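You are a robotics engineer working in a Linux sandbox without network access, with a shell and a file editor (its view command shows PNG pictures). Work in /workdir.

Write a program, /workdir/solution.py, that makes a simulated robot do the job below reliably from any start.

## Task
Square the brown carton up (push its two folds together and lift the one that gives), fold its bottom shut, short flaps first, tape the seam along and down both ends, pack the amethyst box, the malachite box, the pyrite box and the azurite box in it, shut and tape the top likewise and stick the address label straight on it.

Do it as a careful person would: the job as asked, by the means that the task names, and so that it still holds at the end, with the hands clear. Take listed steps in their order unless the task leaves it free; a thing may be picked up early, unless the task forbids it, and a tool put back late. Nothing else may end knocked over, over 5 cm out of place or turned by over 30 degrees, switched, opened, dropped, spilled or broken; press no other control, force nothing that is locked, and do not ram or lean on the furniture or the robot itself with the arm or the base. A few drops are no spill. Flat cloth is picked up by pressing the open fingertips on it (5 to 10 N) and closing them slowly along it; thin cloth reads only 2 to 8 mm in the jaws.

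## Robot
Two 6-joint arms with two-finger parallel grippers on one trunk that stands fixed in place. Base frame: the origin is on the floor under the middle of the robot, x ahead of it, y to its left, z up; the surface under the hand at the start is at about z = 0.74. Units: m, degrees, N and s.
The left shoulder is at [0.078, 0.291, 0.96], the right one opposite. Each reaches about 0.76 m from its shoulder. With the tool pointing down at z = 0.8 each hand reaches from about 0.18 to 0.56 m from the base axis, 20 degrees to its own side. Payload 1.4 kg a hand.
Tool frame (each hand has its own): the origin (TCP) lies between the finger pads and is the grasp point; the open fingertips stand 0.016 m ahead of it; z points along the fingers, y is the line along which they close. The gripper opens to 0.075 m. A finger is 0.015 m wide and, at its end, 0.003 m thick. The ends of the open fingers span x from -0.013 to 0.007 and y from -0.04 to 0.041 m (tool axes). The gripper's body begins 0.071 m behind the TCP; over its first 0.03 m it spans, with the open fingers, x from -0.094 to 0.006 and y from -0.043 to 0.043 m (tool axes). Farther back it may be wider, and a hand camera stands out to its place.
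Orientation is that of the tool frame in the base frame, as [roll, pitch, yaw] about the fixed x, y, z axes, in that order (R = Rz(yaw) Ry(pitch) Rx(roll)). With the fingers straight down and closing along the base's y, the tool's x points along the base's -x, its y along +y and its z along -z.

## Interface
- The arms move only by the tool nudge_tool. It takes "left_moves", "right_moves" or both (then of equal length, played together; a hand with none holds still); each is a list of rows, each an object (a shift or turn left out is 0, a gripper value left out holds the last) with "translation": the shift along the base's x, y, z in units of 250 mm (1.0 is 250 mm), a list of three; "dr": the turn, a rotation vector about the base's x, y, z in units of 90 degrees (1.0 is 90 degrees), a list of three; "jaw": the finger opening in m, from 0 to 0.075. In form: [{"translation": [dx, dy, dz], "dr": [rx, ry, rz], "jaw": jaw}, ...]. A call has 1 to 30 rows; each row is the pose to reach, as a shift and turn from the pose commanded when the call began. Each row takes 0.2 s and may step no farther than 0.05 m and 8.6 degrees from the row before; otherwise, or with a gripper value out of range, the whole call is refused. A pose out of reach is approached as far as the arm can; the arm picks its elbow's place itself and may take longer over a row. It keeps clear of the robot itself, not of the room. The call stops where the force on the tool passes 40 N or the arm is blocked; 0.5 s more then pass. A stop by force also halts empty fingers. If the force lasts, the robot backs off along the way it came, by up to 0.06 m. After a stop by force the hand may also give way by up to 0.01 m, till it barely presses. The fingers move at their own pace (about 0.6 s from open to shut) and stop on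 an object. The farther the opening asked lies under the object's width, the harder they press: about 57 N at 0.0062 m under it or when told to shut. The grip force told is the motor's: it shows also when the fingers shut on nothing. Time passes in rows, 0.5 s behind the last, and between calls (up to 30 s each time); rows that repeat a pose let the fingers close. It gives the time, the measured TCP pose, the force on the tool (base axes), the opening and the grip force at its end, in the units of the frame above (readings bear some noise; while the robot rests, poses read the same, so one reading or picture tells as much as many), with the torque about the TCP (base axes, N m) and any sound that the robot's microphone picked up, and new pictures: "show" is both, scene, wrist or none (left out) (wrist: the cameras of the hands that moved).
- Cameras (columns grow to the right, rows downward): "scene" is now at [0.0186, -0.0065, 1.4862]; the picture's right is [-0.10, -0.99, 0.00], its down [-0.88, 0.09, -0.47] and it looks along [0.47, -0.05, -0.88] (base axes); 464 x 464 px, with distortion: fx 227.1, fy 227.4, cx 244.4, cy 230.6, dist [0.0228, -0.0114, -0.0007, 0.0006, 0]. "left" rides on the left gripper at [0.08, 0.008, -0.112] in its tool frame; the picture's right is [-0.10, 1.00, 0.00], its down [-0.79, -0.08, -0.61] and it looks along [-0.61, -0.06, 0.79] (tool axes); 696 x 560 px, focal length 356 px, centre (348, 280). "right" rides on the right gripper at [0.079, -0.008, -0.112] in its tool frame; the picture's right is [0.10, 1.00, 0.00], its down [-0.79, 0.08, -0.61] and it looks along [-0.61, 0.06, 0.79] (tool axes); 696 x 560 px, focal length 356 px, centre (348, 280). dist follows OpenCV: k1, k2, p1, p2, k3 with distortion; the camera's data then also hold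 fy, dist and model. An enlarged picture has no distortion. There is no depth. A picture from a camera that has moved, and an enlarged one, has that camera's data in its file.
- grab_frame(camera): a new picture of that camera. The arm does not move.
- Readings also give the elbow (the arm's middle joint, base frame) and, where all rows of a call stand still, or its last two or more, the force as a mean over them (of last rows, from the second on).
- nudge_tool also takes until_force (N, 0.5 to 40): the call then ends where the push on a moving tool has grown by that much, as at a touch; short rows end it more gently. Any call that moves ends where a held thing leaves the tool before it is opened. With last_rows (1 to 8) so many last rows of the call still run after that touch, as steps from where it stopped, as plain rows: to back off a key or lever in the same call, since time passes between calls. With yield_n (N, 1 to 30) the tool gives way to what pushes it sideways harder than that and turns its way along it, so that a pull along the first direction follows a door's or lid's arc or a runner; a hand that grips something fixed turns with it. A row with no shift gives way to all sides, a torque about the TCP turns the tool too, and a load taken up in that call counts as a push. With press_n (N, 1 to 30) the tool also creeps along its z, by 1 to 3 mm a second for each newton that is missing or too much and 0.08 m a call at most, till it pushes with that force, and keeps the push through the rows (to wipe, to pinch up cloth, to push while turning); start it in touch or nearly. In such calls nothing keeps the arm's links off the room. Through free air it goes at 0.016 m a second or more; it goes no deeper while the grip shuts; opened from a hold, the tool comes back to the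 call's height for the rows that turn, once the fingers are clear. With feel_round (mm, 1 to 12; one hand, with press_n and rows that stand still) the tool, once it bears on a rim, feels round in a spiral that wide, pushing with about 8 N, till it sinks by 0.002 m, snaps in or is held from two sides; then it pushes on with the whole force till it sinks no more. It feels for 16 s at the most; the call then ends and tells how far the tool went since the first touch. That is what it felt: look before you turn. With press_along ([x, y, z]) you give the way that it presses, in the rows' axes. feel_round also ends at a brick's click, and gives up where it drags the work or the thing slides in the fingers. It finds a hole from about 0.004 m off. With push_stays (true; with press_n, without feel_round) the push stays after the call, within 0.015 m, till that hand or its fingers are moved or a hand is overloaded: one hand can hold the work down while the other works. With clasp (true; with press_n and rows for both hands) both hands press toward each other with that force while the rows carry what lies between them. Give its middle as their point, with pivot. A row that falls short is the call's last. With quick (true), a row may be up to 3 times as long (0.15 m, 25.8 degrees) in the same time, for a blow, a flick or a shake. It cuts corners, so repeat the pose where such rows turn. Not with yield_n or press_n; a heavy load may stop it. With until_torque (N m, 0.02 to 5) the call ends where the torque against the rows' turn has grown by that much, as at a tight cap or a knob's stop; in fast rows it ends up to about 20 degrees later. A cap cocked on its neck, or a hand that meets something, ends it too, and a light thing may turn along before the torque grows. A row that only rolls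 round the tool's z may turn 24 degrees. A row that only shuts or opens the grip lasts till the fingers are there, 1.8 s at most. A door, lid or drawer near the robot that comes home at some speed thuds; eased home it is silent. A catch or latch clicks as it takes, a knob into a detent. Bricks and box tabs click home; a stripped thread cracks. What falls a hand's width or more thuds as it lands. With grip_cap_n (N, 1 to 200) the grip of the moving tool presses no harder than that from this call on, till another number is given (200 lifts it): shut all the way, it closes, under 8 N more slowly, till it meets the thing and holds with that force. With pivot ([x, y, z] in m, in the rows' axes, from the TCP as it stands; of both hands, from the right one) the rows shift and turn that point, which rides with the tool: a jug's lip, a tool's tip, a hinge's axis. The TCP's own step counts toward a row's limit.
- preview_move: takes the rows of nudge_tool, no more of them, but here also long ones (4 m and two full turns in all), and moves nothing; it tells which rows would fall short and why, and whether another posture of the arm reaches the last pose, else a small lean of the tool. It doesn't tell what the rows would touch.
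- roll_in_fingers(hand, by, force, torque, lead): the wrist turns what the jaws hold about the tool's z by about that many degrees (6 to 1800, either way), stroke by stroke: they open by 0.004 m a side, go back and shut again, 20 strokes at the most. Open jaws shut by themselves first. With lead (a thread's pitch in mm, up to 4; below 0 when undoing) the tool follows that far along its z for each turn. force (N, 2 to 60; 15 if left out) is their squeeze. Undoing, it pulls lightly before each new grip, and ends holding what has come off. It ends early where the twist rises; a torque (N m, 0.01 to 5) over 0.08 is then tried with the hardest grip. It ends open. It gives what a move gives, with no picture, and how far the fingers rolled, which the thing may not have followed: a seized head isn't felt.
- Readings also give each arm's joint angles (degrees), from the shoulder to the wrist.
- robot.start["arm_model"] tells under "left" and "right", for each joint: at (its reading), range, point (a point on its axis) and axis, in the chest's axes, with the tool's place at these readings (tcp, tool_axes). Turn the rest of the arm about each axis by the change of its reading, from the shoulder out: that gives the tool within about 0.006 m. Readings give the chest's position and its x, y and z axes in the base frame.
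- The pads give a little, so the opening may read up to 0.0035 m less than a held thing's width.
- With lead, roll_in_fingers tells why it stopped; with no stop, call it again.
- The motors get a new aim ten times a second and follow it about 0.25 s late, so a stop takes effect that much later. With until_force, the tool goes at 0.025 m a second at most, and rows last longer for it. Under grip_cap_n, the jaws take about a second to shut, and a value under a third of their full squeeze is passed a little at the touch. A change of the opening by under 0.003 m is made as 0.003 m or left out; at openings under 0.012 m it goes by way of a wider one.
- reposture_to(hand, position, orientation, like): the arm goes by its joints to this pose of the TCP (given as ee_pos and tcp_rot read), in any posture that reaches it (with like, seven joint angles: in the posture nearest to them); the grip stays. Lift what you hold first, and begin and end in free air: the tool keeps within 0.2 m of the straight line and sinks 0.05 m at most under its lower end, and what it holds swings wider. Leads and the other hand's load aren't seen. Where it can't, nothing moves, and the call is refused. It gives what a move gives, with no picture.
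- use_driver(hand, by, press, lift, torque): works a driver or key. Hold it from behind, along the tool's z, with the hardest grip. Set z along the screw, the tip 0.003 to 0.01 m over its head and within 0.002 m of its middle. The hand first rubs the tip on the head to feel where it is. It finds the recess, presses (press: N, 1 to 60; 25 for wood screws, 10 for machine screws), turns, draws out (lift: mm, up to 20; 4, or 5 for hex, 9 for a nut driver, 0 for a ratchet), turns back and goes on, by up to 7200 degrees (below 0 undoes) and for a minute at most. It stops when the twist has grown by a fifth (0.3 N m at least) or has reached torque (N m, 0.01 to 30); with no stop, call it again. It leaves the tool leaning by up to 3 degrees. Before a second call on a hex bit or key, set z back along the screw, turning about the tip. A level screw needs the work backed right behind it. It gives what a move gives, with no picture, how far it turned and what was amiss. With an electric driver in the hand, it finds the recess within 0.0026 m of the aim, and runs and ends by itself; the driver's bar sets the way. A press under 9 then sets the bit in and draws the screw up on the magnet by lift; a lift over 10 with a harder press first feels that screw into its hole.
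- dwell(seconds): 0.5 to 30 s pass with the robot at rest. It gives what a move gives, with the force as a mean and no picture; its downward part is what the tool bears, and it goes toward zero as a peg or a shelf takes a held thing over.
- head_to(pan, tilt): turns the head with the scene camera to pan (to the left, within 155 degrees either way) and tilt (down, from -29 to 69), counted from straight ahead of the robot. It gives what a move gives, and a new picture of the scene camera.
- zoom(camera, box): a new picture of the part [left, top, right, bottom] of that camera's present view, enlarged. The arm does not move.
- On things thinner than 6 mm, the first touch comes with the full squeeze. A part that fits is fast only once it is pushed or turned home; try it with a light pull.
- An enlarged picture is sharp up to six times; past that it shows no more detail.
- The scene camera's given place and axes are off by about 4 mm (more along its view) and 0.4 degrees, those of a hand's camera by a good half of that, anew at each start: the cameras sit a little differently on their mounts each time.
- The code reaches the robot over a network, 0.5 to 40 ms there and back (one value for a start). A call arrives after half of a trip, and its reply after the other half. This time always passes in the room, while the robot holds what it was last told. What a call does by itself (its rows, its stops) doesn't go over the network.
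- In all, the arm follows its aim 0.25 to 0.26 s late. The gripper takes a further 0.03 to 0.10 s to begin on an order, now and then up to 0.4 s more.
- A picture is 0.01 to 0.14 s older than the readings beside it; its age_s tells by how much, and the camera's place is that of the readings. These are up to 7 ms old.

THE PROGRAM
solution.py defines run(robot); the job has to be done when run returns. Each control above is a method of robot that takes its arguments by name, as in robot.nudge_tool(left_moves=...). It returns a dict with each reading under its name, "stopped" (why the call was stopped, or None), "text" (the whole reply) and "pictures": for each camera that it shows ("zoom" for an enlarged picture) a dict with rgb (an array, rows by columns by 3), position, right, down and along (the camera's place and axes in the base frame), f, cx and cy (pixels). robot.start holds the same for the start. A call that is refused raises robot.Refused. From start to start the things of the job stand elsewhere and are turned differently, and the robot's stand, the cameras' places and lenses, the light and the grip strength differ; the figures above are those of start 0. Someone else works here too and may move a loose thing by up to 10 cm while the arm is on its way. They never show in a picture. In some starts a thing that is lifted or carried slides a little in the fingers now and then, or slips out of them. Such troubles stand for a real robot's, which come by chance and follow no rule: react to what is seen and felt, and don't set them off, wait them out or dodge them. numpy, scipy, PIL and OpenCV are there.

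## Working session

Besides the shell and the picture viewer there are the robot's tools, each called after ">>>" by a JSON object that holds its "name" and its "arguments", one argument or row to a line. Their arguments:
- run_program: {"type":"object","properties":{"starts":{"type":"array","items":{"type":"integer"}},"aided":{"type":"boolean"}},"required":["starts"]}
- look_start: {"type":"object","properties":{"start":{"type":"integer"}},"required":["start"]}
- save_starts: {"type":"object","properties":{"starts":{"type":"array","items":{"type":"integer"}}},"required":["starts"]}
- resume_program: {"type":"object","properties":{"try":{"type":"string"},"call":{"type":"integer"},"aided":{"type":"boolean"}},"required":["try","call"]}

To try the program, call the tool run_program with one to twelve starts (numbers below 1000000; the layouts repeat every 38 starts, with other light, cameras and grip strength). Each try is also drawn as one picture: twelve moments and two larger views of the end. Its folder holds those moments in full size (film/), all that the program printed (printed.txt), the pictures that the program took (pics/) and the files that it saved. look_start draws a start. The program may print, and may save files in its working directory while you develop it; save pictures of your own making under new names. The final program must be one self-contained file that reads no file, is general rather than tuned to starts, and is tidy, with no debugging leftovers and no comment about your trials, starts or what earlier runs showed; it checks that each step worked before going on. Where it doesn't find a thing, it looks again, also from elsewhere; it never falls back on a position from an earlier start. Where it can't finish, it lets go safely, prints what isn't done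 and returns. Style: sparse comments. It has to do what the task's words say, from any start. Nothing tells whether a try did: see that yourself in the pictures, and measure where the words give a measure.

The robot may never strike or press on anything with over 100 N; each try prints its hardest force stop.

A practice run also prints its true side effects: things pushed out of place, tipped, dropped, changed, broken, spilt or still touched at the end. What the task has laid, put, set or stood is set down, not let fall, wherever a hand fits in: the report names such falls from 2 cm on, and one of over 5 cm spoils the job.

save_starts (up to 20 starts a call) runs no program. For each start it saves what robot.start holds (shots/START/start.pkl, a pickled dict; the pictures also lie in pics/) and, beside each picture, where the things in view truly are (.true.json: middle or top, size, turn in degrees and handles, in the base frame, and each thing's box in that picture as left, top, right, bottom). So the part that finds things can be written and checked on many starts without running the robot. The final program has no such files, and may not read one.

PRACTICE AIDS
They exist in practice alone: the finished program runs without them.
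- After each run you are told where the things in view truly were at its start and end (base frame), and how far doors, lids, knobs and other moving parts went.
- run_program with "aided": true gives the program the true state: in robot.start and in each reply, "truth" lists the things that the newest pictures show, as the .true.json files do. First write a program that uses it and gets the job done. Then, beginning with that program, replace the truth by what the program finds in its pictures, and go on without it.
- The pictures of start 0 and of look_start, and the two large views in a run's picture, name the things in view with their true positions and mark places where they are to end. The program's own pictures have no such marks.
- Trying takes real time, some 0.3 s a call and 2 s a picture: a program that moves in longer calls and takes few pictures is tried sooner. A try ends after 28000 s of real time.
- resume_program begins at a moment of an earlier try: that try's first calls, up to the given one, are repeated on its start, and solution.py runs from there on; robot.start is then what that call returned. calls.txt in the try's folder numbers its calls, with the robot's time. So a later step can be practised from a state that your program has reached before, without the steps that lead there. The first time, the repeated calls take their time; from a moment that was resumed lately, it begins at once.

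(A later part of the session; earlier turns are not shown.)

```bash
cd /workdir; cat src/d_eye.py
```

```text
# ------------------------------------------------------------------ vision

SAG = 0.012


class Picture:
    """An undistorted picture; shade holds balls (middles, radii) that may hide things in it."""

    def __init__(self, data, shade=None):
        self.eye = vec(*data['position'])
        self.axes = np.array([data['right'], data['down'], data['along']], float)
        self.f, self.cx, self.cy = data['f'], data['cx'], data['cy']
        self.rgb = data['rgb'].astype(np.float32)
        self.shade = shade
        self.slopes = {}
        log = np.log(cv2.GaussianBlur(self.rgb, (0, 0), 0.8) + 4)
        red, yellow, light = log[..., 0] - log[..., 1], log[..., 1] - log[..., 2], log[..., 1]
        wood = (red > 0.04) & (red < 0.4) & (yellow > 0.17) & (yellow < 0.62) & (light > 3.8)
        wood = wood if wood.mean() > 0.02 else light > 0
        # Wood and card set the white balance: grey things come out at 0, 0.
        self.red = red - np.median(red[wood]) + 0.19
        self.yellow = yellow - np.median(yellow[wood]) + 0.35
        self.light = light - np.median(light[wood])

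    def pixel(self, P):
        d = (np.asarray(P) - self.eye) @ self.axes.T
        z = np.maximum(d[..., 2], 1e-3)
        return np.stack([self.cx + self.f * d[..., 0] / z, self.cy + self.f * d[..., 1] / z], axis=-1)

    def point(self, pixels, z):
        pixels = np.asarray(pixels, float)
        u, v = (pixels[..., 0] - self.cx) / self.f, (pixels[..., 1] - self.cy) / self.f
        ray = np.stack([u, v, np.ones_like(u)], axis=-1) @ self.axes
        return self.eye + ray * ((z - self.eye[2]) / np.minimum(ray[..., 2], -1e-3))[..., None]

    def scale(self, P):
        return self.f / max((np.asarray(P) - self.eye) @ self.axes[2], 0.05)

    def sample(self, image, P):
        uv = self.pixel(P).astype(np.float32)
        flat = uv.reshape(-1, uv.shape[-2], 2)
        out = np.concatenate([cv2.remap(image, flat[i:i + 30000], None, cv2.INTER_LINEAR) for i in range(0, len(flat), 30000)])
        return out.reshape(uv.shape[:-1] + image.shape[2:])

    def shows(self, P, parts=()):
        """Which points are inside the picture and hidden neither by the arms nor by these cuboids."""
        uv = self.pixel(P)
        seen = (uv > 3).all(axis=1) & (uv < np.array(self.rgb.shape[1::-1]) - 4).all(axis=1)
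        sight = self.eye - P
        if self.shade is not None:
            middles, radii = self.shade
            d = middles[None] - P[:, None]
            t = np.clip(np.einsum('nmk,nk->nm', d, sight) / (sight ** 2).sum(axis=1)[:, None], 0, 1)
            seen &= (np.linalg.norm(d - t[..., None] * sight[:, None], axis=2) > radii).all(axis=1)
        for centre, half, R in parts:
            start, way, half = (P - centre) @ R, sight @ R + 1e-12, np.maximum(half - 0.0004, 1e-5)
            t0, t1 = (-half - start) / way, (half - start) / way
            seen &= np.maximum(np.minimum(t0, t1).max(axis=1), 0) >= np.maximum(t0, t1).min(axis=1)
        return seen

    def edges(self, blur):
        """The colour structure tensor, scaled so that a step of any width reads as its height."""
        blur = round(max(blur, 0.7) * 2) / 2
        if blur not in self.slopes:
            tones = np.dstack([self.light, 0.8 * self.yellow, 2.5 * (self.red - 0.45 * self.yellow)]).astype(np.float32)
            tones = cv2.GaussianBlur(tones, (0, 0), blur) * np.float32(2.5 * np.hypot(blur, 1.1))
            gy, gx = np.gradient(tones, axis=(0, 1))
            self.slopes[blur] = np.dstack([(gx * gx).sum(axis=2), (gx * gy).sum(axis=2), (gy * gy).sum(axis=2)])
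        return self.slopes[blur]

    def mask(self, colour):
        r, y, light = self.red, self.yellow, self.light
        return {'amethyst': lambda: (y < -0.16) & (r > 0.06),
                'azurite': lambda: (y < -0.2) & (r < -0.08) & (r < -0.25 * y - 0.16),
                'malachite': lambda: (r < -0.18) & (y > 0.06),
                'pyrite': lambda: (y > 0.52) & (r > -0.1) & (r < 0.3 * y),
                'red': lambda: (r > 0.5) & (y < 0.4 * r),
                'white': lambda: (np.hypot(r, y) < 0.15) & (light > -0.15)}[colour]()


def blobs(mask, least):
    contours = cv2.findContours(mask.astype(np.uint8), cv2.RETR_EXTERNAL, cv2.CHAIN_APPROX_NONE)[0]
    return [c[:, 0] for c in contours if len(c) >= least]


def footprint(pic, outline, z):
    """Middle, yaw, length and width of the least rectangle round an outline that lies at this height."""
    (x, y), (a, b), yaw = cv2.minAreaRect(pic.point(outline, z)[:, :2].astype(np.float32) * 1000)
    return vec(x, y, 0) / 1000, wrap(yaw + 90 * (b > a), 180), max(a, b) / 1000, min(a, b) / 1000


def cuboid_edges(centre, half, R):
    corners = centre + (CORNERS * half) @ R.T
    return [(corners[i], corners[j]) for i, j in itertools.combinations(range(8), 2)
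            if np.abs(CORNERS[i] - CORNERS[j]).sum() == 2 and np.linalg.norm(corners[i] - corners[j]) > 0.006]


def dots(lines, pitch):
    """Points along the lines, and the direction at each."""
    points, ways = [], []
    for p, q in lines:
        n = max(1, round(np.linalg.norm(q - p) / pitch))
        points.append(p + np.outer((np.arange(n) + 0.5) / n, q - p))
        ways.append(np.tile(unit(q - p), (n, 1)))
    return np.vstack(points), np.vstack(ways)


def outline(pic, thing, pitch):
    """Dots on those edges of a thing that the picture can show, in the thing's own axes."""
    points, ways = dots([e for part in thing.parts() for e in cuboid_edges(*part)] + thing.marks(), pitch)
    seen = pic.shows(thing.place(points), [(thing.place(c), half, rot(UP, thing.yaw) @ R) for c, half, R in thing.solids()])
    return points[seen], ways[seen]


def evidence(pic, P, ways, blur, shifts):
    """For each shift, how well (0 to 1) the picture has edges along the ways at the points."""
    along = pic.pixel(P + ways * 0.002) - pic.pixel(P)
    tx, ty = (along / np.linalg.norm(along, axis=1, keepdims=True)).T
    J = pic.sample(pic.edges(blur * pic.scale(P.mean(axis=0))), P[None] + shifts[:, None])
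    across = J[..., 0] * ty * ty - 2 * J[..., 1] * tx * ty + J[..., 2] * tx * tx
    step = np.sqrt(np.maximum(across - 2 * (J[..., 0] + J[..., 2] - across), 0))
    return (step / (step + 0.1)).mean(axis=1)


def fit(pic, thing, reach=0.012, swing=6.0, rise=0.0):
    """Shifts and turns a thing till its edges match the picture; gives it with its score."""
    size = max(np.linalg.norm(half[:2]) for _, half, _ in thing.bulk())
    score = 0.0
    for step in (size / 30, size / 80, size / 250):
        points, ways = outline(pic, thing, size / 12)
        if len(points) < 12:
            return thing, 0.0
        turn = np.degrees(step / size) * 1.3
        line, lift, yaws = (np.arange(-np.ceil(a / b), np.ceil(a / b) + 0.5) * b
                            for a, b in ((reach, step), (rise, step * 2), (swing, turn)))
        shifts = np.stack(np.meshgrid(line, line, lift), axis=-1).reshape(-1, 3)
        scores = np.array([evidence(pic, thing.centre + points @ rot(UP, thing.yaw + a).T,
                                    ways @ rot(UP, thing.yaw + a).T, step * 0.7, shifts) for a in yaws])
        i, j = np.unravel_index(scores.argmax(), scores.shape)
        thing, score = replace(thing, centre=thing.centre + shifts[j], yaw=thing.yaw + yaws[i]), scores[i, j]
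        reach, swing, rise = step * 1.2, turn * 1.2, rise and step * 2
    return thing, score


def fit_tilted(pic, thing, pivot):
    """Refines a fit for one point of the thing, allowing for a camera that is not tilted as it reads."""
    points, ways = outline(pic, thing, 0.004)

    def misfit(x, blur):
        R = rot(UP, thing.yaw) @ from_rotvec(np.radians(x[3:]))
        return -evidence(pic, thing.place(pivot) + x[:3] / 1000 + (points - pivot) @ R.T, ways @ R.T, blur / 1000, np.zeros((1, 3)))[0]
    x = np.zeros(6)
    for blur in (1.5, 0.7, 0.7, 0.3):
        x = minimize(misfit, x, (blur,), 'Nelder-Mead', options={'initial_simplex': x + np.eye(7, 6) * 2 * blur}).x
    return replace(thing, centre=thing.place(pivot) + x[:3] / 1000 - rot(UP, thing.yaw + x[5]) @ pivot, yaw=thing.yaw + x[5])


def best_fit(tries, least):
    thing, score = max(tries, key=lambda t: t[1], default=(None, 0))
    return thing if score >= least else None


def on_table(P):
    return 0.12 < P[0] < 0.8 and -0.8 < P[1] < 0.62


def find_table_edge(pic, behind):
    """How far ahead the table begins: the first change of tone all across, coming from `behind`."""
    xs, ys = np.arange(behind, 0.15, -0.003), np.linspace(-0.24, 0.3, 45)
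    tones, steps = np.dstack([pic.light, pic.yellow, 2 * pic.red]).astype(np.float32), []
    for slope in (-0.02, 0, 0.02):
        tone = pic.sample(tones, np.stack(np.broadcast_arrays(xs[:, None] + ys * slope, ys, TABLE), axis=-1))
        change = [np.median(part, axis=1) for part in np.split(tone[4:] - tone[:-4], 3, axis=1)]
        steps.append(np.linalg.norm(change, axis=2).min(axis=0))
    return next((x - 0.01 for x, step in zip(xs, np.max(steps, axis=0)) if step > 0.12), xs[-1])


def find_flat(pics):
    """The flat carton, by the two dark slots between its upper flaps."""
    tries = []
    for pic in pics:
        size = int(0.011 * pic.scale((0.4, -0.15, TABLE))) | 1
        dark = cv2.morphologyEx(pic.light, cv2.MORPH_BLACKHAT, np.ones((size, size), np.uint8))
        for slot in blobs((dark > 0.3) & (pic.yellow > 0.15), 30):
            middle, yaw, length, width = footprint(pic, slot, TABLE + 0.011)
            if 0.04 < length < 0.085 and width < 0.012 and on_table(middle):
                for end, turned in itertools.product((1, -1), (False, True)):
                    centre = middle - rot(UP, yaw) @ vec(0.082 * end, -0.035 if turned else 0.035, 0)
                    tries.append(fit(pic, Carton(centre, yaw, 'flat', turned), 0.012, 4))
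    return best_fit(tries, 0.4)


def shows_box(pic, name, box, blocks=()):
    """Whether the lid has its colour there, as far as it can be seen."""
    lid = box.place(dots(rectangle(0.028, 0.019, TABLE + BOX[2]), 0.008)[0])
    seen = lid[pic.shows(lid, blocks)]
    return len(seen) <= 8 or pic.sample(cv2.dilate(pic.mask(name).astype(np.float32), np.ones((7, 7))), seen).mean() > 0.6


def find_box(pics, name):
    tries = []
    for pic in pics:
        lid = cv2.morphologyEx(pic.mask(name).astype(np.uint8), cv2.MORPH_CLOSE, np.ones((5, 5), np.uint8))
        for blob in blobs(lid, 60):
            middle, yaw, length, width = footprint(pic, blob, TABLE + BOX[2] - 0.004)
            if 0.045 < length < 0.095 and 0.03 < width < 0.075 and on_table(middle):
                tries += [(pic, fit(pic, Box(middle, yaw + a), 0.009, 14)) for a in ((0, 90) if length < width * 1.15 else (0,))]
    return best_fit([(box, score * (1 if shows_box(pic, name, box) else 0.75)) for pic, (box, score) in tries], 0.45)


def find_label(pics, z=LABEL_Z):
    tries = []
    for pic in pics:
        size = int(0.018 * pic.scale((0.55, 0.15, LABEL_Z))) | 1
        kernel = cv2.getStructuringElement(cv2.MORPH_ELLIPSE, (size, size))
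        paper = np.zeros(pic.light.shape, np.uint8)
        cv2.fillPoly(paper, blobs(pic.mask('white'), 60), 1)
        for blob in blobs(cv2.morphologyEx(paper, cv2.MORPH_OPEN, kernel), 60):
            middle, yaw, length, width = footprint(pic, blob, z)
            if abs(length - LABEL[0]) < 0.02 and abs(width - LABEL[1]) < 0.03 and on_table(middle):
                tries.append(fit(pic, Label(level(middle, z - LABEL_Z), yaw), 0.012, 6))
    return best_fit(tries, 0.5)


def find_gun(pics):
    """The tape gun: flat, by its red hub and its red handle; else by its handle and the best match of its outline."""
    handle, tries = dots(rectangle(0.05, 0.005, 0.008), 0.01)[0] + HANDLE, []
    reds = [(pic, cv2.morphologyEx(pic.mask('red').astype(np.float32), cv2.MORPH_OPEN, np.ones((7, 7), np.uint8))) for pic in pics]
    for pic, red in reds:
        for blob in blobs(red, 60):
            hub, _, length, width = footprint(pic, blob, 0.795)
            if 0.055 < width and length < 0.09 and on_table(hub):
                guns = [Gun(hub - rot(UP, yaw) @ ROLL, yaw) for yaw in range(-180, 180, 2)]
                covers = [pic.sample(red, gun.at(handle)).mean() for gun in guns]
                if max(covers) > 0.7:
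                    tries.append(fit(pic, guns[np.argmax(covers)], 0.006, 7))
    for pic, red in reds if best_fit(tries, 0.62) is None else []:
        for blob, lie, sign in itertools.product(blobs(red, 60), RESTING, (1, -1)):
            middle, yaw, length, width = footprint(pic, blob, 0.768)
            if 0.06 < length < 0.2 and width < 0.065 and on_table(middle):
                ends = {s: Gun(np.zeros(3), 0, lie).local(HANDLE + EX * 0.06 * s) for s in (-1, 1)}
                tail, neck = (pic.point(pic.pixel(level(middle + heading(yaw) * sign * s * (length / 2 - 0.008), 0.768)), end[2])
                              for s, end in ends.items())
                yaw = yaw_of(neck - tail)
                gun, score = fit(pic, Gun(level(tail - rot(UP, yaw) @ ends[-1]), yaw, lie), 0.03, 20)
                tries.append((gun, score * (0.5 + 0.5 * pic.shows(gun.at(dots(circle(ROLL, 0.055), 1)[0])).mean())))
    return best_fit(tries, 0.45)


def find_tip(pic, P, R):
    """The tip of the dark, closed fingers that are thought to end at P."""
    size = int(0.003 * pic.scale(P)) | 1
    grey = (pic.light < -0.1) & (np.abs(pic.yellow) < 0.19) & (np.abs(pic.red) < 0.12)
    dark = cv2.morphologyEx(grey.astype(np.uint8), cv2.MORPH_OPEN, np.ones((size, size), np.uint8))
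    way = unit(pic.pixel(P + R[:, 2] * 0.01) - pic.pixel(P))
    fingers = max(blobs(dark, 60), default=None,
                  key=lambda blob: cv2.pointPolygonTest(blob, tuple(pic.pixel(P - R[:, 2] * 0.06).astype(np.float32)), True))
    if fingers is None:
        return None
    fingers = fingers[np.linalg.norm(fingers - pic.pixel(P), axis=1) < 0.04 * pic.scale(P)]
    end = fingers[fingers @ way > np.max(fingers @ way, initial=-1e9) - 0.003 * pic.scale(P)]
    seen = pic.point(end.mean(axis=0), P[2] - SAG) if len(end) else None
    return seen if seen is not None and apart(seen, P) < 0.03 else None


def find_roller(pic, P):
    """The black end of the gun's roller, which is thought to be at P."""
    size = int(0.004 * pic.scale(P)) | 1
    black = (pic.light < -0.8) & (np.abs(pic.yellow) < 0.22) & (np.abs(pic.red) < 0.35)
    black = cv2.morphologyEx(black.astype(np.uint8), cv2.MORPH_OPEN, np.ones((size, size), np.uint8))
    spots = [pic.point(cv2.minEnclosingCircle(blob)[0], P[2]) for blob in blobs(black, 12)
             if cv2.minEnclosingCircle(blob)[1] < 0.018 * pic.scale(P)]
    seen = min(spots, key=lambda spot: apart(spot, P), default=None)
    return seen if seen is not None and apart(seen, P) < 0.06 else None


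def roughness(pic, grain):
    """High (up to 1) on the corrugated edges of card."""
    fine = np.abs(pic.light - cv2.GaussianBlur(pic.light, (0, 0), grain))
    return cv2.GaussianBlur(fine / (fine + 0.15), (0, 0), 0.8 * grain)


def flap_stands(pic, carton, k):
    """Whether the corrugated edge of an upper flap shows where it would if that stood up."""
    rough, scores = roughness(pic, 2), []
    for angle in range(-12, 22 if k in (NEAR, FAR) else 40, 2):
        middle, half, R = replace(carton, flaps=(angle,) * 4).parts()[3 * k + 1]
        rim = carton.place(middle + R[:, 2] * half[2] + np.outer(np.linspace(-0.9, 0.9, 21), R[:, 0] * half[0]))
        scores.append(np.median(pic.sample(rough, rim)))
    print('   rim', k, round(float(max(scores)), 2))
    return max(scores) > 0.38


def lies_inside(pic, carton, name):
    """Whether the box's colour shows over the floor of the open carton."""
    grid = np.stack(np.meshgrid(np.arange(-0.068, 0.069, 0.003), np.arange(-0.1, 0.101, 0.003), TABLE + 0.042), axis=-1)
    floor = replace(carton, centre=level(carton.centre)).place(grid.reshape(-1, 3))
    return pic.sample(pic.mask(name).astype(np.float32), floor[pic.shows(floor)]).sum() > 12


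def held_label_twist(pic, P, yaw):
    """How far the label that is held at P is turned from this yaw, if its edge in the fingers shows."""
    paper = cv2.morphologyEx(pic.mask('white').astype(np.uint8), cv2.MORPH_OPEN, np.ones((3, 3), np.uint8))
    for blob in sorted(blobs(paper, 100), key=cv2.contourArea, reverse=True):
        x, y, _ = ((pic.point(blob, P[2] - SAG) - P) @ rot(UP, yaw)).T
        a, b = np.argmax(y - 2 * x), np.argmax(-y - 2 * x)
        print('   blob', mm((x.mean(), y.mean(), np.ptp(x), np.ptp(y))), mm((x[a], y[a], x[b], y[b])))
        if apart((x.mean(), y.mean()), (0.03, 0)) < 0.06 and min(np.ptp(x), np.ptp(y)) > 0.025:
            whole = abs(y[a] - y[b] - LABEL[1]) < 0.015 and abs(x[a] + x[b] + 0.03) < 0.06
            return np.degrees(np.arctan2(x[b] - x[a], y[a] - y[b])) * whole
    return 0.0


def fit_rim(pic, carton):
    """Shifts and turns the open carton till the corrugated edges of its flaps match a close picture."""
    rough = roughness(pic, 3)
    points = dots(rectangle(WIDTH / 2, LENGTH / 2, carton.hinge + FLAP - 0.002), 0.008)[0]
    points = points[pic.shows(carton.place(points))]
    if len(points) < 25:
        return carton, 0.0
    for step, count in ((0.003, 7), (0.001, 3)):
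        line, yaws = np.arange(-count, count + 1) * step, carton.yaw + np.arange(-4, 5) * step * 600
        shifts = np.stack(np.meshgrid(line, line, np.arange(-3, 4) * step * 1.5), axis=-1).reshape(-1, 3)
        scores = np.array([pic.sample(rough, carton.centre + points @ rot(UP, a).T + shifts[:, None]).mean(axis=1) for a in yaws])
        i, j = np.unravel_index(scores.argmax(), scores.shape)
        carton = replace(carton, centre=carton.centre + shifts[j], yaw=yaws[i])
    return carton, scores[i, j]


def seam_tint(pic, carton, places):
    """How much more orange than the card beside it the seam is at these places."""
    def tone(right, lines):
        return np.median(pic.sample(pic.red + pic.yellow, np.array([carton.at(right, ahead, 0.002) for ahead in lines])))
    return np.array([tone(right, np.linspace(-0.012, 0.012, 8)) - tone(right, (-0.05, -0.04, 0.04, 0.05)) for right in places])


def wall_is_taped(pic, carton):
    """Whether the tape runs well down the right end wall, from where the picture shows its upper edge."""
    depths, lines = np.arange(-0.03, 0.1, 0.002), np.arange(-0.06, 0.061, 0.004)
    wall = np.array([[carton.at(LENGTH / 2 + 0.002, ahead, -depth) for ahead in lines] for depth in depths])
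    tone, light = pic.sample(pic.red + pic.yellow, wall), pic.sample(pic.light, wall)
    middle = max(range(9, 22), key=lambda i: tone[15:45, i - 5:i + 6].sum())
    beside = [middle - 9, middle - 8, middle + 8, middle + 9]
    edge = 2 + np.abs(light[3:29, beside] - light[1:27, beside]).sum(axis=1).argmax()
    taped = np.median(tone[:, middle - 3:middle + 4], axis=1) > np.median(tone[edge + 4:edge + 25, beside]) + 0.15
    print('   wall', round(lines[middle], 3), round(depths[edge], 3), ''.join('#' if t else '.' for t in taped[edge:]))
    run = max(re.finditer('1+|$', ''.join(map(str, taped.astype(int)))), key=lambda found: len(found[0]))
    return run.start() <= edge + 9 and run.end() > max(edge, run.start()) + 20


def top_agrees(pic, carton):
    """1 if it is dark where the carton would be open from above, or light where it would be closed; else down to 0.6."""
    middle, half, _ = carton.bulk()[0]
    top = carton.place([middle + half * vec(x, y, 1) for x in np.linspace(-0.8, 0.8, 9) for y in np.linspace(-0.8, 0.8, 11)])
    top = top[pic.shows(top)]
    sign = 1 if carton.stance == 'lying' or carton.is_shut else -1 if carton.flaps == UNFOLDED else 0
    return 1 if len(top) < 20 else 1 + np.clip(sign * (np.median(pic.sample(pic.light, top)) + 0.27) * 3, -0.4, 0)


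def fit_carton(pic, guess, wide):
    ranges = ((0.004, 3), (0.025, 12), (0.11, 45))[:2 + wide]
    carton, score = max((fit(pic, guess, reach, swing) for reach, swing in ranges), key=lambda t: t[1])
    if guess.stance != 'upright' and guess.flaps[NEAR] < 30:
        for skews, reach, swing in ((np.arange(-24, 25, 8), 0.008, 8), (np.arange(-3, 4, 3), 0.003, 2)):
            carton, score = max((fit(pic, replace(carton, skew=carton.skew + a), reach, swing) for a in skews), key=lambda t: t[1])
    return replace(carton, yaw=wrap(carton.yaw, 180)), score
```

```bash
cd /workdir; cat src/e_job.py src/g_flaps.py src/z_run.py
```

```text
# --------------------------------------------------------------------- job

BOXES = ('amethyst', 'malachite', 'pyrite', 'azurite')
HEAD = (-10, 58)


class Job:
    """What is known of the things, and the ways to look at them."""

    def __init__(self, robot):
        self.robot, self.bot = robot, Bot(robot)
        self.camera = self.carton = self.label = self.gun = self.gun_home = self.gun_from = self.gun_grip = self.spot = None
        self.boxes, self.packed, self.held_box = {}, [], None
        self.others, self.label_state, self.label_side, self.label_flip = [], 'on its feeder', 0, 1
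        self.table_from = 0.0
        self.attempt = self.strips_lost = 0
        self.berth = 0  # mm of extra clearance, after something has stopped the fingers at a box

    def blocks(self, *but):
        things = [self.carton, self.label, self.gun, *self.boxes.values()]
        return [k for thing in things if thing is not None and thing not in but for k in thing.blocks()]

    def travel(self, goal, *but, pace=0.04):
        self.bot.travel(goal, self.blocks(*but), pace)

    def park(self, *hands):
        self.travel({h: (*links(h, PARK)[4:], None) for h in hands or HANDS})

    def turn_head(self, pan, tilt):
        self.camera = Picture(self.bot.note(self.robot.head_to(pan=pan, tilt=tilt))['pictures']['scene'])

    def shade(self):
        middles, radii = [], []
        for h in HANDS:
            pose = self.bot.read(h)
            shoulder, elbow = links(h, joints(h, *pose)[0])[:2]
            hand = self.bot.balls(h, pose)
            middles += [hand[0], np.linspace(shoulder, elbow, 7), np.linspace(elbow, hand[0][-7], 4)]
            radii += [hand[1] + 0.005, np.full(7, 0.062), np.linspace(0.075, 0.045, 4)]
        return np.vstack(middles), np.concatenate(radii)

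    def look(self, P, span):
        """An enlarged picture by the head's camera of so many metres round a point."""
        half = int(np.clip(self.camera.scale(P) * span / 2, 39, 230))
        u, v = (int(np.clip(c, half, 464 - half)) for c in self.camera.pixel(P))
        reply = self.bot.note(self.robot.zoom(camera='scene', box=[u - half, v - half, u + half, v + half]))
        return Picture(reply['pictures']['zoom'], self.shade())

    def look_from(self, hand):
        data = dict(self.bot.note(self.robot.grab_frame(camera=hand))['pictures'][hand])
        data['position'] = vec(*data['position']) - self.bot.offset[hand]
        fingers = np.vstack([hand_balls(self.bot.width(hand))[7:], *self.bot.load[hand]])
        p, R = self.bot.read(hand)
        return Picture(data, (p - self.bot.offset[hand] + fingers[:, :3] @ R.T, fingers[:, 3]))

    def views(self):
        """Pictures of the table by the head's camera, then with the head turned, then by the hands' of what is hidden from it."""
        yield [self.look((x, y, TABLE), 0.6) for x, y in ((0.46, 0.22), (0.45, -0.15), (0.47, -0.5))]
        pics = []
        for pan in (15, -35):
            self.turn_head(pan, 52)
            pics += [self.look((x, y, TABLE), 0.6) for x, y in ((0.3, 0.35), (0.6, 0.2), (0.6, -0.3), (0.3, -0.3))]
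        self.turn_head(*HEAD)
        yield pics
        if self.spot is not None:
            behind = self.carton.centre + vec(0.15, 0.05, 0), self.carton.centre + vec(0.15, -0.1, 0), self.label.centre + vec(0.13, 0.03, 0)
            inside = [stow_pose(self.bot, PACKING_GRIPS[0], self.carton, 1, *OVER_CARTON)] if self.carton.is_open else []
            for goal in inside + [self.vantage(level(P, 0.77)) for P in behind]:
                self.travel(goal)
                pics = [self.look_from(hand) for hand in goal]
                self.park(*goal)
                yield pics

    def vantage(self, P):
        """The goal from which a hand's camera has the best view of a place."""
        blocks, rated = self.blocks() + [TABLE_TOP], []
        for hand, yaw, lean, side, far in itertools.product(HANDS, range(-120, 121, 20), (-15, 0, 15), (-40, -20, 0, 20, 40), (0.27, 0.33)):
            R = down(yaw, lean, side)
            eye = P - R @ vec(-0.61, 0, 0.79) * far
            pose = self.bot.pose(hand, eye, R, 0.075, vec(0.08, 0, -0.112))
            safe = min(room(hand, pose), 1000 * gap(*self.bot.balls(hand, pose), blocks) - 25, 6)
            rated.append((safe + 100 * min(0.02, gap(np.linspace(P, eye, 12)[1:], 0, blocks)) + 10 * (eye[2] - P[2]) / far, {hand: pose}))
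        return max(rated, key=lambda r: r[0])[1]

    def search(self, finders, may_miss=()):
        """Runs each finder on the views till it has its thing."""
        found = {}
        for pics in self.views():
            found.update({name: finder(pics) for name, finder in finders.items() if found.get(name) is None})
            missing = [name for name, thing in found.items() if thing is None and name not in may_miss]
            if not missing:
                return found
        raise Trouble('not found: ' + ', '.join(missing))

    def find(self, name, finder, last, span):
        """Looks for a thing where it was, then with the arms out of the way, then all over the table."""
        thing = finder([self.look(level(last.centre, 0.77), span)])
        if thing is None:
            self.park()
            thing = finder([self.look(level(last.centre, 0.77), span + 0.2)]) or self.search({name: finder})[name]
        return thing

    def see_carton(self, *others, **state):
        """Finds the carton as it should be, or else as one of the other guesses; gives the picture."""
        def rated(pic, guess, wide):
            carton, score = fit_carton(pic, guess, wide)
            return carton, score * (top_agrees(pic, carton) if others else 1)
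        guess = replace(self.carton, **state)
        pic = self.look(level(guess.centre, 0.85), 0.42)
        carton, score = rated(pic, guess, False)
        if score < (0.5 if others else 0.4):
            wide = self.look(level(guess.centre, 0.85), 0.56)
            other, better = max((rated(wide, each, True) for each in (guess, *others)), key=lambda t: t[1])
            if better > score + 0.03 * (other.stance == carton.stance and not carton.differs(other, 0.01, 5)):
                pic, carton, score = wide, other, better
        if score < 0.33:
            raise Trouble('the carton is not as expected')
        self.carton, self.others = carton, []
        return pic

    def expect(self, carton, *others):
        self.carton, self.others = carton, [self.carton, *others]

    def recognise(self):
        """Finds the carton after a step that may have gone otherwise."""
        if self.carton.flaps[NEAR] > 0 and self.carton.stance != 'lying':
            self.others += [replace(self.carton, flaps=flaps) for flaps in (AJAR, SHUT) if flaps != self.carton.flaps]
        self.see_carton(*self.others)

    def boxes_stay(self):
        """Whether the boxes on the table still lie where they did, as far as they can be seen."""
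        if not self.boxes:
            return True
        pic = self.look(level(np.mean([box.centre for box in self.boxes.values()], axis=0), 0.77), 0.6)
        return all(shows_box(pic, name, box, self.carton.blocks() + self.label.blocks()) for name, box in self.boxes.items())

    def look_round(self):
        """With the arms out of the way, finds all that lies on the table, and which boxes are in the open carton."""
        self.park()
        is_open = self.carton is not None and self.carton.is_open
        pic = self.see_carton() if is_open else None
        may_miss = self.packed + [name for name in BOXES if is_open and lies_inside(pic, self.carton, name)]
        finders = {name: functools.partial(find_box, name=name) for name in BOXES if is_open or name not in self.packed}
        found = self.search({**finders, 'tape gun': find_gun, **({'label': find_label} if self.label_state == 'on its feeder' else {})}, may_miss)
        self.boxes = {name: found[name] for name in finders
                      if found[name] is not None and not (is_open and distance(found[name].centre, self.carton) < 0)}
        self.packed = [name for name in BOXES if name not in self.boxes]
        self.gun, self.label = found['tape gun'], found.get('label', self.label)
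        if self.carton is None:
            self.carton = self.search({'carton': find_flat})['carton']
        if self.carton.stance == 'flat':
            self.carton = self.find('carton', find_flat, self.carton, 0.6)

    def hover(self, goal, height):
        """Brings the hands over a goal that depends on the carton, and looks till both agree."""
        for _ in range(3):
            before = self.carton
            self.travel({h: raised(pose, height) for h, pose in goal().items()})
            self.bot.settle(*goal())
            self.see_carton()
            if not before.differs(self.carton, 0.02, 10):
                return
        raise Trouble('the carton does not stay put')


def survey(job):
    job.bot.travel({h: (*links(h, PARK)[4:], None) for h in HANDS}, [block((0.55, 0, TABLE), (0.7, 1.4, 0.2), 0)])
    job.turn_head(*HEAD)
    job.look_round()
    job.gun_home, job.label_side = job.gun, -1 if job.carton.turned else 1
    nearest = min(thing.centre[0] for thing in (job.carton, *job.boxes.values()))
    job.table_from = find_table_edge(job.look((0.28, 0.03, TABLE), 0.65), min(nearest - 0.01, 0.38))
    job.spot = work_spot(job)


def calibrate(job):
    """Shows the fingertips to the head's camera, which tells how its view lies to each arm's readings."""
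    bot, offsets = job.bot, {h: [] for h in HANDS}
    for x, y in ((0.0, 0.05), (0.03, 0.09), (-0.02, 0.07), (0.04, 0.04)):
        job.travel({h: bot.pose(h, job.spot + vec(x, y * s - 0.03, 0.815), down(0, 0, -35 * s), 0) for h, s in SIDE.items()})
        bot.settle(*HANDS)
        pic = job.look((bot.point('left') + bot.point('right')) / 2, 0.3)
        for h in HANDS:
            seen = find_tip(pic, bot.point(h), bot.read(h)[1])
            if seen is not None:
                offsets[h].append(level(bot.point(h) - seen))
        if all(len(found) >= 2 for found in offsets.values()):
            break
    if not all(offsets.values()):
        raise Trouble('the fingertips are not to be seen')
    bot.offset = {h: bot.offset[h] + np.median(found, axis=0) for h, found in offsets.items()}


def distance(P, thing):
    return gap(level(P, TABLE + 0.006)[None], 0, [(c, half + UP, R) for c, half, R in thing.blocks()])


def work_spot(job):
    """Where the carton can stand and turn, within reach of both arms and with few boxes in the way."""
    def cost(P):
        return (sum(distance(P, box) < 0.15 for box in job.boxes.values()) + 5 * abs(P[0] - 0.37) + 2 * abs(P[1] + 0.07)
                + 100 * max(0, apart(P, (0.06, 0.3)) - 0.52) + 300 * max(0, job.table_from + 0.085 - P[0])
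                + 300 * max(0, 0.16 - distance(P, job.label)) + 100 * max(0, 0.15 - distance(P, job.gun)))
    return min((vec(x, y, 0) for x in np.arange(0.34, 0.475, 0.01) for y in np.arange(-0.17, 0.005, 0.01)), key=cost)


# ------------------------------------------------------------------- flaps

def short_flaps(bot, carton, angle, force):
    """The inner fingertip of each open hand on its short flap."""
    goal, reach = {}, np.interp(angle, (30, 80), (0.056, 0.046))
    for h in HANDS:
        s = SIDE[h]
        inward = carton.right * s
        way, push = inward * sin(angle) + UP * cos(angle), inward * cos(angle) - UP * sin(angle)
        R = down(carton.yaw, 14, -s * np.interp(angle, (30, 110), (24, 4)))
        goal[h] = bot.pose(h, carton.at(-s * LENGTH / 2, -0.022, -0.004) + way * reach - push * 0.006, R, 0.075,
                           vec(-0.003, -s * 0.039, 0.013), push * force)
    return goal


def fold_short_flaps(job):
    """Folds both in and nips each to its wall for a while, which sets the crease so far that they stay down."""
    bot = job.bot
    straighten(job)
    job.hover(lambda: short_flaps(bot, job.carton, -25, 0), 0.03)
    carton = job.carton
    job.expect(replace(carton, flaps=TUCKED))

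    def nip(depth, jaw, force):
        return {h: bot.pose(h, carton.at(-SIDE[h] * 0.102, -0.022, -depth), down(carton.yaw, 14, -4 * SIDE[h]), jaw, force=-UP * force)
                for h in HANDS}
    bot.go(short_flaps(bot, carton, -20, 0))
    bot.settle(*HANDS)
    bot.go(*[short_flaps(bot, carton, a, f) for a, f in ((-5, 0), (5, 2), (20, 3.5), (40, 4), (60, 4.5), (80, 4.5), (100, 4), (125, 4))], step=0.01)
    for jaw in (0.055, 0.03, 0.014):
        bot.go(nip(0.036, jaw, 2), hold=2, grip_cap_n=12)
    bot.wait(12)
    bot.go(nip(0.03, 0.075, 1), hold=3)
    bot.go(*[short_flaps(bot, carton, a, 0) for a in (110, 90, 70)], step=0.008)
    bot.go({h: bot.shifted(h, UP * 0.06) for h in HANDS})
    job.park()
    pic = job.see_carton()
    if any(flap_stands(pic, job.carton, k) for k in (LEFT, RIGHT)):
        raise Trouble('a short flap is not down')


@dataclass(frozen=True)
class Pinch:
    """A hand's hold on the side edge of a long flap: near is 1 for the near flap, -1 for the far one.

    slant: how steeply the fingers come down along the upright flap. flip: which of them is inside.
    """
    hand: str
    near: int
    slant: float
    flip: int

    def pose(self, bot, carton, angle, back=0.0, jaw=None, lead=0.0):
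        """lead rolls the hand farther than the flap."""
        s, inward = SIDE[self.hand], carton.ahead * self.near
        way, led = (inward * sin(a) + UP * cos(a) for a in (angle, angle + lead))
        R = frame(carton.right * s * cos(self.slant) - led * sin(self.slant), np.cross(led, carton.right) * self.flip)
        return bot.pose(self.hand, carton.at(-s * 0.084, -self.near * WIDTH / 2) + way * 0.05 - R[:, 2] * back, R, jaw)

    def margin(self, bot, carton, blocks):
        goals = [{self.hand: self.pose(bot, carton, angle, back, jaw, lead)}
                 for angle, back, jaw, lead in ((0, 0.05, 0.05, 10), (0, 0, 0.05, 10), (45, 0.05, 0.02, 0), (78, 0, 0, 8))]
        reach = least_room(*goals)
        return reach if reach < 0 else min(reach, 1000 * gap(*bot.sweep(*goals), blocks))


def best_pinches(job, carton):
    """A pinch for each hand, and the least margin of the two."""
    blocks, plans = job.blocks(job.carton) + [TABLE_TOP], []
    for near in (1, -1):
        rated = [max(((pinch.margin(job.bot, carton, blocks) - pinch.slant / 30, pinch) for pinch in
                      (Pinch(h, near * s, slant, flip) for slant in range(0, 51, 5) for flip in (1, -1))), key=lambda r: r[0])
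                 for h, s in SIDE.items()]
        plans.append((min(margin for margin, _ in rated), [pinch for _, pinch in rated]))
    return max(plans, key=lambda plan: plan[0])


def fold_long_flaps(job):
    """Rolls them in with the wrists and holds them, which leaves them half shut."""
    bot = job.bot
    margin, pinches = best_pinches(job, job.carton)
    if margin < 4:
        straighten(job, max(range(-20, 21, 5), key=lambda yaw: best_pinches(job, replace(job.carton, centre=job.spot, yaw=yaw))[0]), 3)
        margin, pinches = best_pinches(job, job.carton)
    print('   pinch', round(margin, 1), [(p.near, p.slant, p.flip) for p in pinches])

    def standing(pic):
        return [pinch for pinch in pinches if flap_stands(pic, job.carton, NEAR if pinch.near > 0 else FAR)]

    def goal(*where, **how):
        return {pinch.hand: pinch.pose(bot, job.carton, *where, **how) for pinch in pinches}
    pinches = standing(job.see_carton()) if job.attempt else pinches
    if pinches:
        job.hover(lambda: goal(0, 0.05, 0.05, 10), 0)
        bot.go(goal(0, 0.035, lead=10))
        bot.settle(*goal(0))
        bot.go(goal(0, lead=10), step=0.01)
        bot.settle(*goal(0))
        job.expect(replace(job.carton, flaps=AJAR))
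        bot.go(goal(0, jaw=0.0015, lead=10), hold=6, grip_cap_n=200)
        for angle in (10, 30, 50, 65, 78):
            bot.go(goal(angle - 5, lead=8), goal(angle, lead=8), step=0.008, turn=4)
        bot.wait(15)
        bot.go(goal(65), goal(55), goal(45), step=0.008, turn=4)
        bot.go(goal(45, jaw=0.02), hold=3)
        bot.go(goal(45, 0.05), step=0.012)
        job.park()
    if standing(job.see_carton(flaps=AJAR)):
        raise Trouble('a long flap still stands up')


# --------------------------------------------------------------------- run

def try_to(action, *arguments):
    try:
        action(*arguments)
    except Trouble as trouble:
        print(trouble)


def draw_back(job, hand):
    """Takes the push off a hand and brings it clear of the work; it keeps a load."""
    bot = job.bot
    has_gun = hand == 'right' and job.gun_grip is not None
    p, R = bot.read(hand)
    parked = np.linalg.norm(p - links(hand, PARK)[4]) < 0.06
    p = p + UP * (0.035 if has_gun else 0.005)
    bot.go({hand: (p, R, None)}, step=0.01)
    if not bot.load[hand] and 0.001 < bot.width(hand) < 0.066 and (hand, job.label_state) != ('left', 'held'):
        bot.grip(hand, np.clip(bot.width(hand) + 0.012, 0.03, 0.075))
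    for way in (UP * 0.06,) if has_gun else (R[:, 2] * -0.05, UP * 0.04):
        if not parked and room(hand, (p + way, R)) > 2:
            p = p + way
            bot.go({hand: (p, R, None)}, step=0.012)


def let_go_safely(job):
    """Sets down what the hands still hold, and parks them."""
    bot = job.bot
    for hand in HANDS:
        if bot.width(hand) < 0.012:
            bot.load[hand] = ()
    if not bot.load['right']:
        job.gun_grip = None
    for hand in HANDS:
        try_to(draw_back, job, hand)
    for hand in HANDS:
        if hand == 'right' and job.gun_grip is not None:
            try_to(put_gun, job, job.gun_from)
        elif bot.load[hand]:
            try_to(put_box, job, *job.held_box)
    try_to(job.park)
    try_to(bot.settle, *(hand for hand in HANDS if not bot.load[hand]))


def recover(job):
    let_go_safely(job)
    if job.spot is not None:
        if job.carton.stance != 'flat' or job.others:
            job.recognise()
        job.look_round()


ATTEMPTS = 8
SHUTTING = (('fold the short flaps', fold_short_flaps), ('fold the long flaps', fold_long_flaps), ('tape one end', tape_end),
            ('turn the carton round', turn_round), ('tape the other end', tape_end))
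STEPS = (('find the things', survey), ('find the fingertips', calibrate), ('square the carton up', square_up),
         ('stand it bottom up', stand_up), *((f'{what} (bottom)', step) for what, step in SHUTTING),
         ('turn it upright', turn_upright), ('pack the boxes', pack), *((f'{what} (top)', step) for what, step in SHUTTING),
         ('stick the label on', stick_label), ('put the tape gun back', return_gun))


def carry_out(job, what, step):
    for job.attempt in range(ATTEMPTS):
        try:
            if job.attempt:
                recover(job)
            step(job)
            return True
        except Trouble as trouble:
            print(f'{what}: {trouble}')
    return False


def run(robot):
    job = Job(robot)
    for done, (what, step) in enumerate(STEPS):
        if not carry_out(job, what, step):
            let_go_safely(job)
            if job.gun is not None and job.gun_home is not None and step is not return_gun:
                try_to(return_gun, job)
                let_go_safely(job)
            print('Not done: ' + '; '.join(what for what, _ in STEPS[done:]))
            return
    print('All done.')
```

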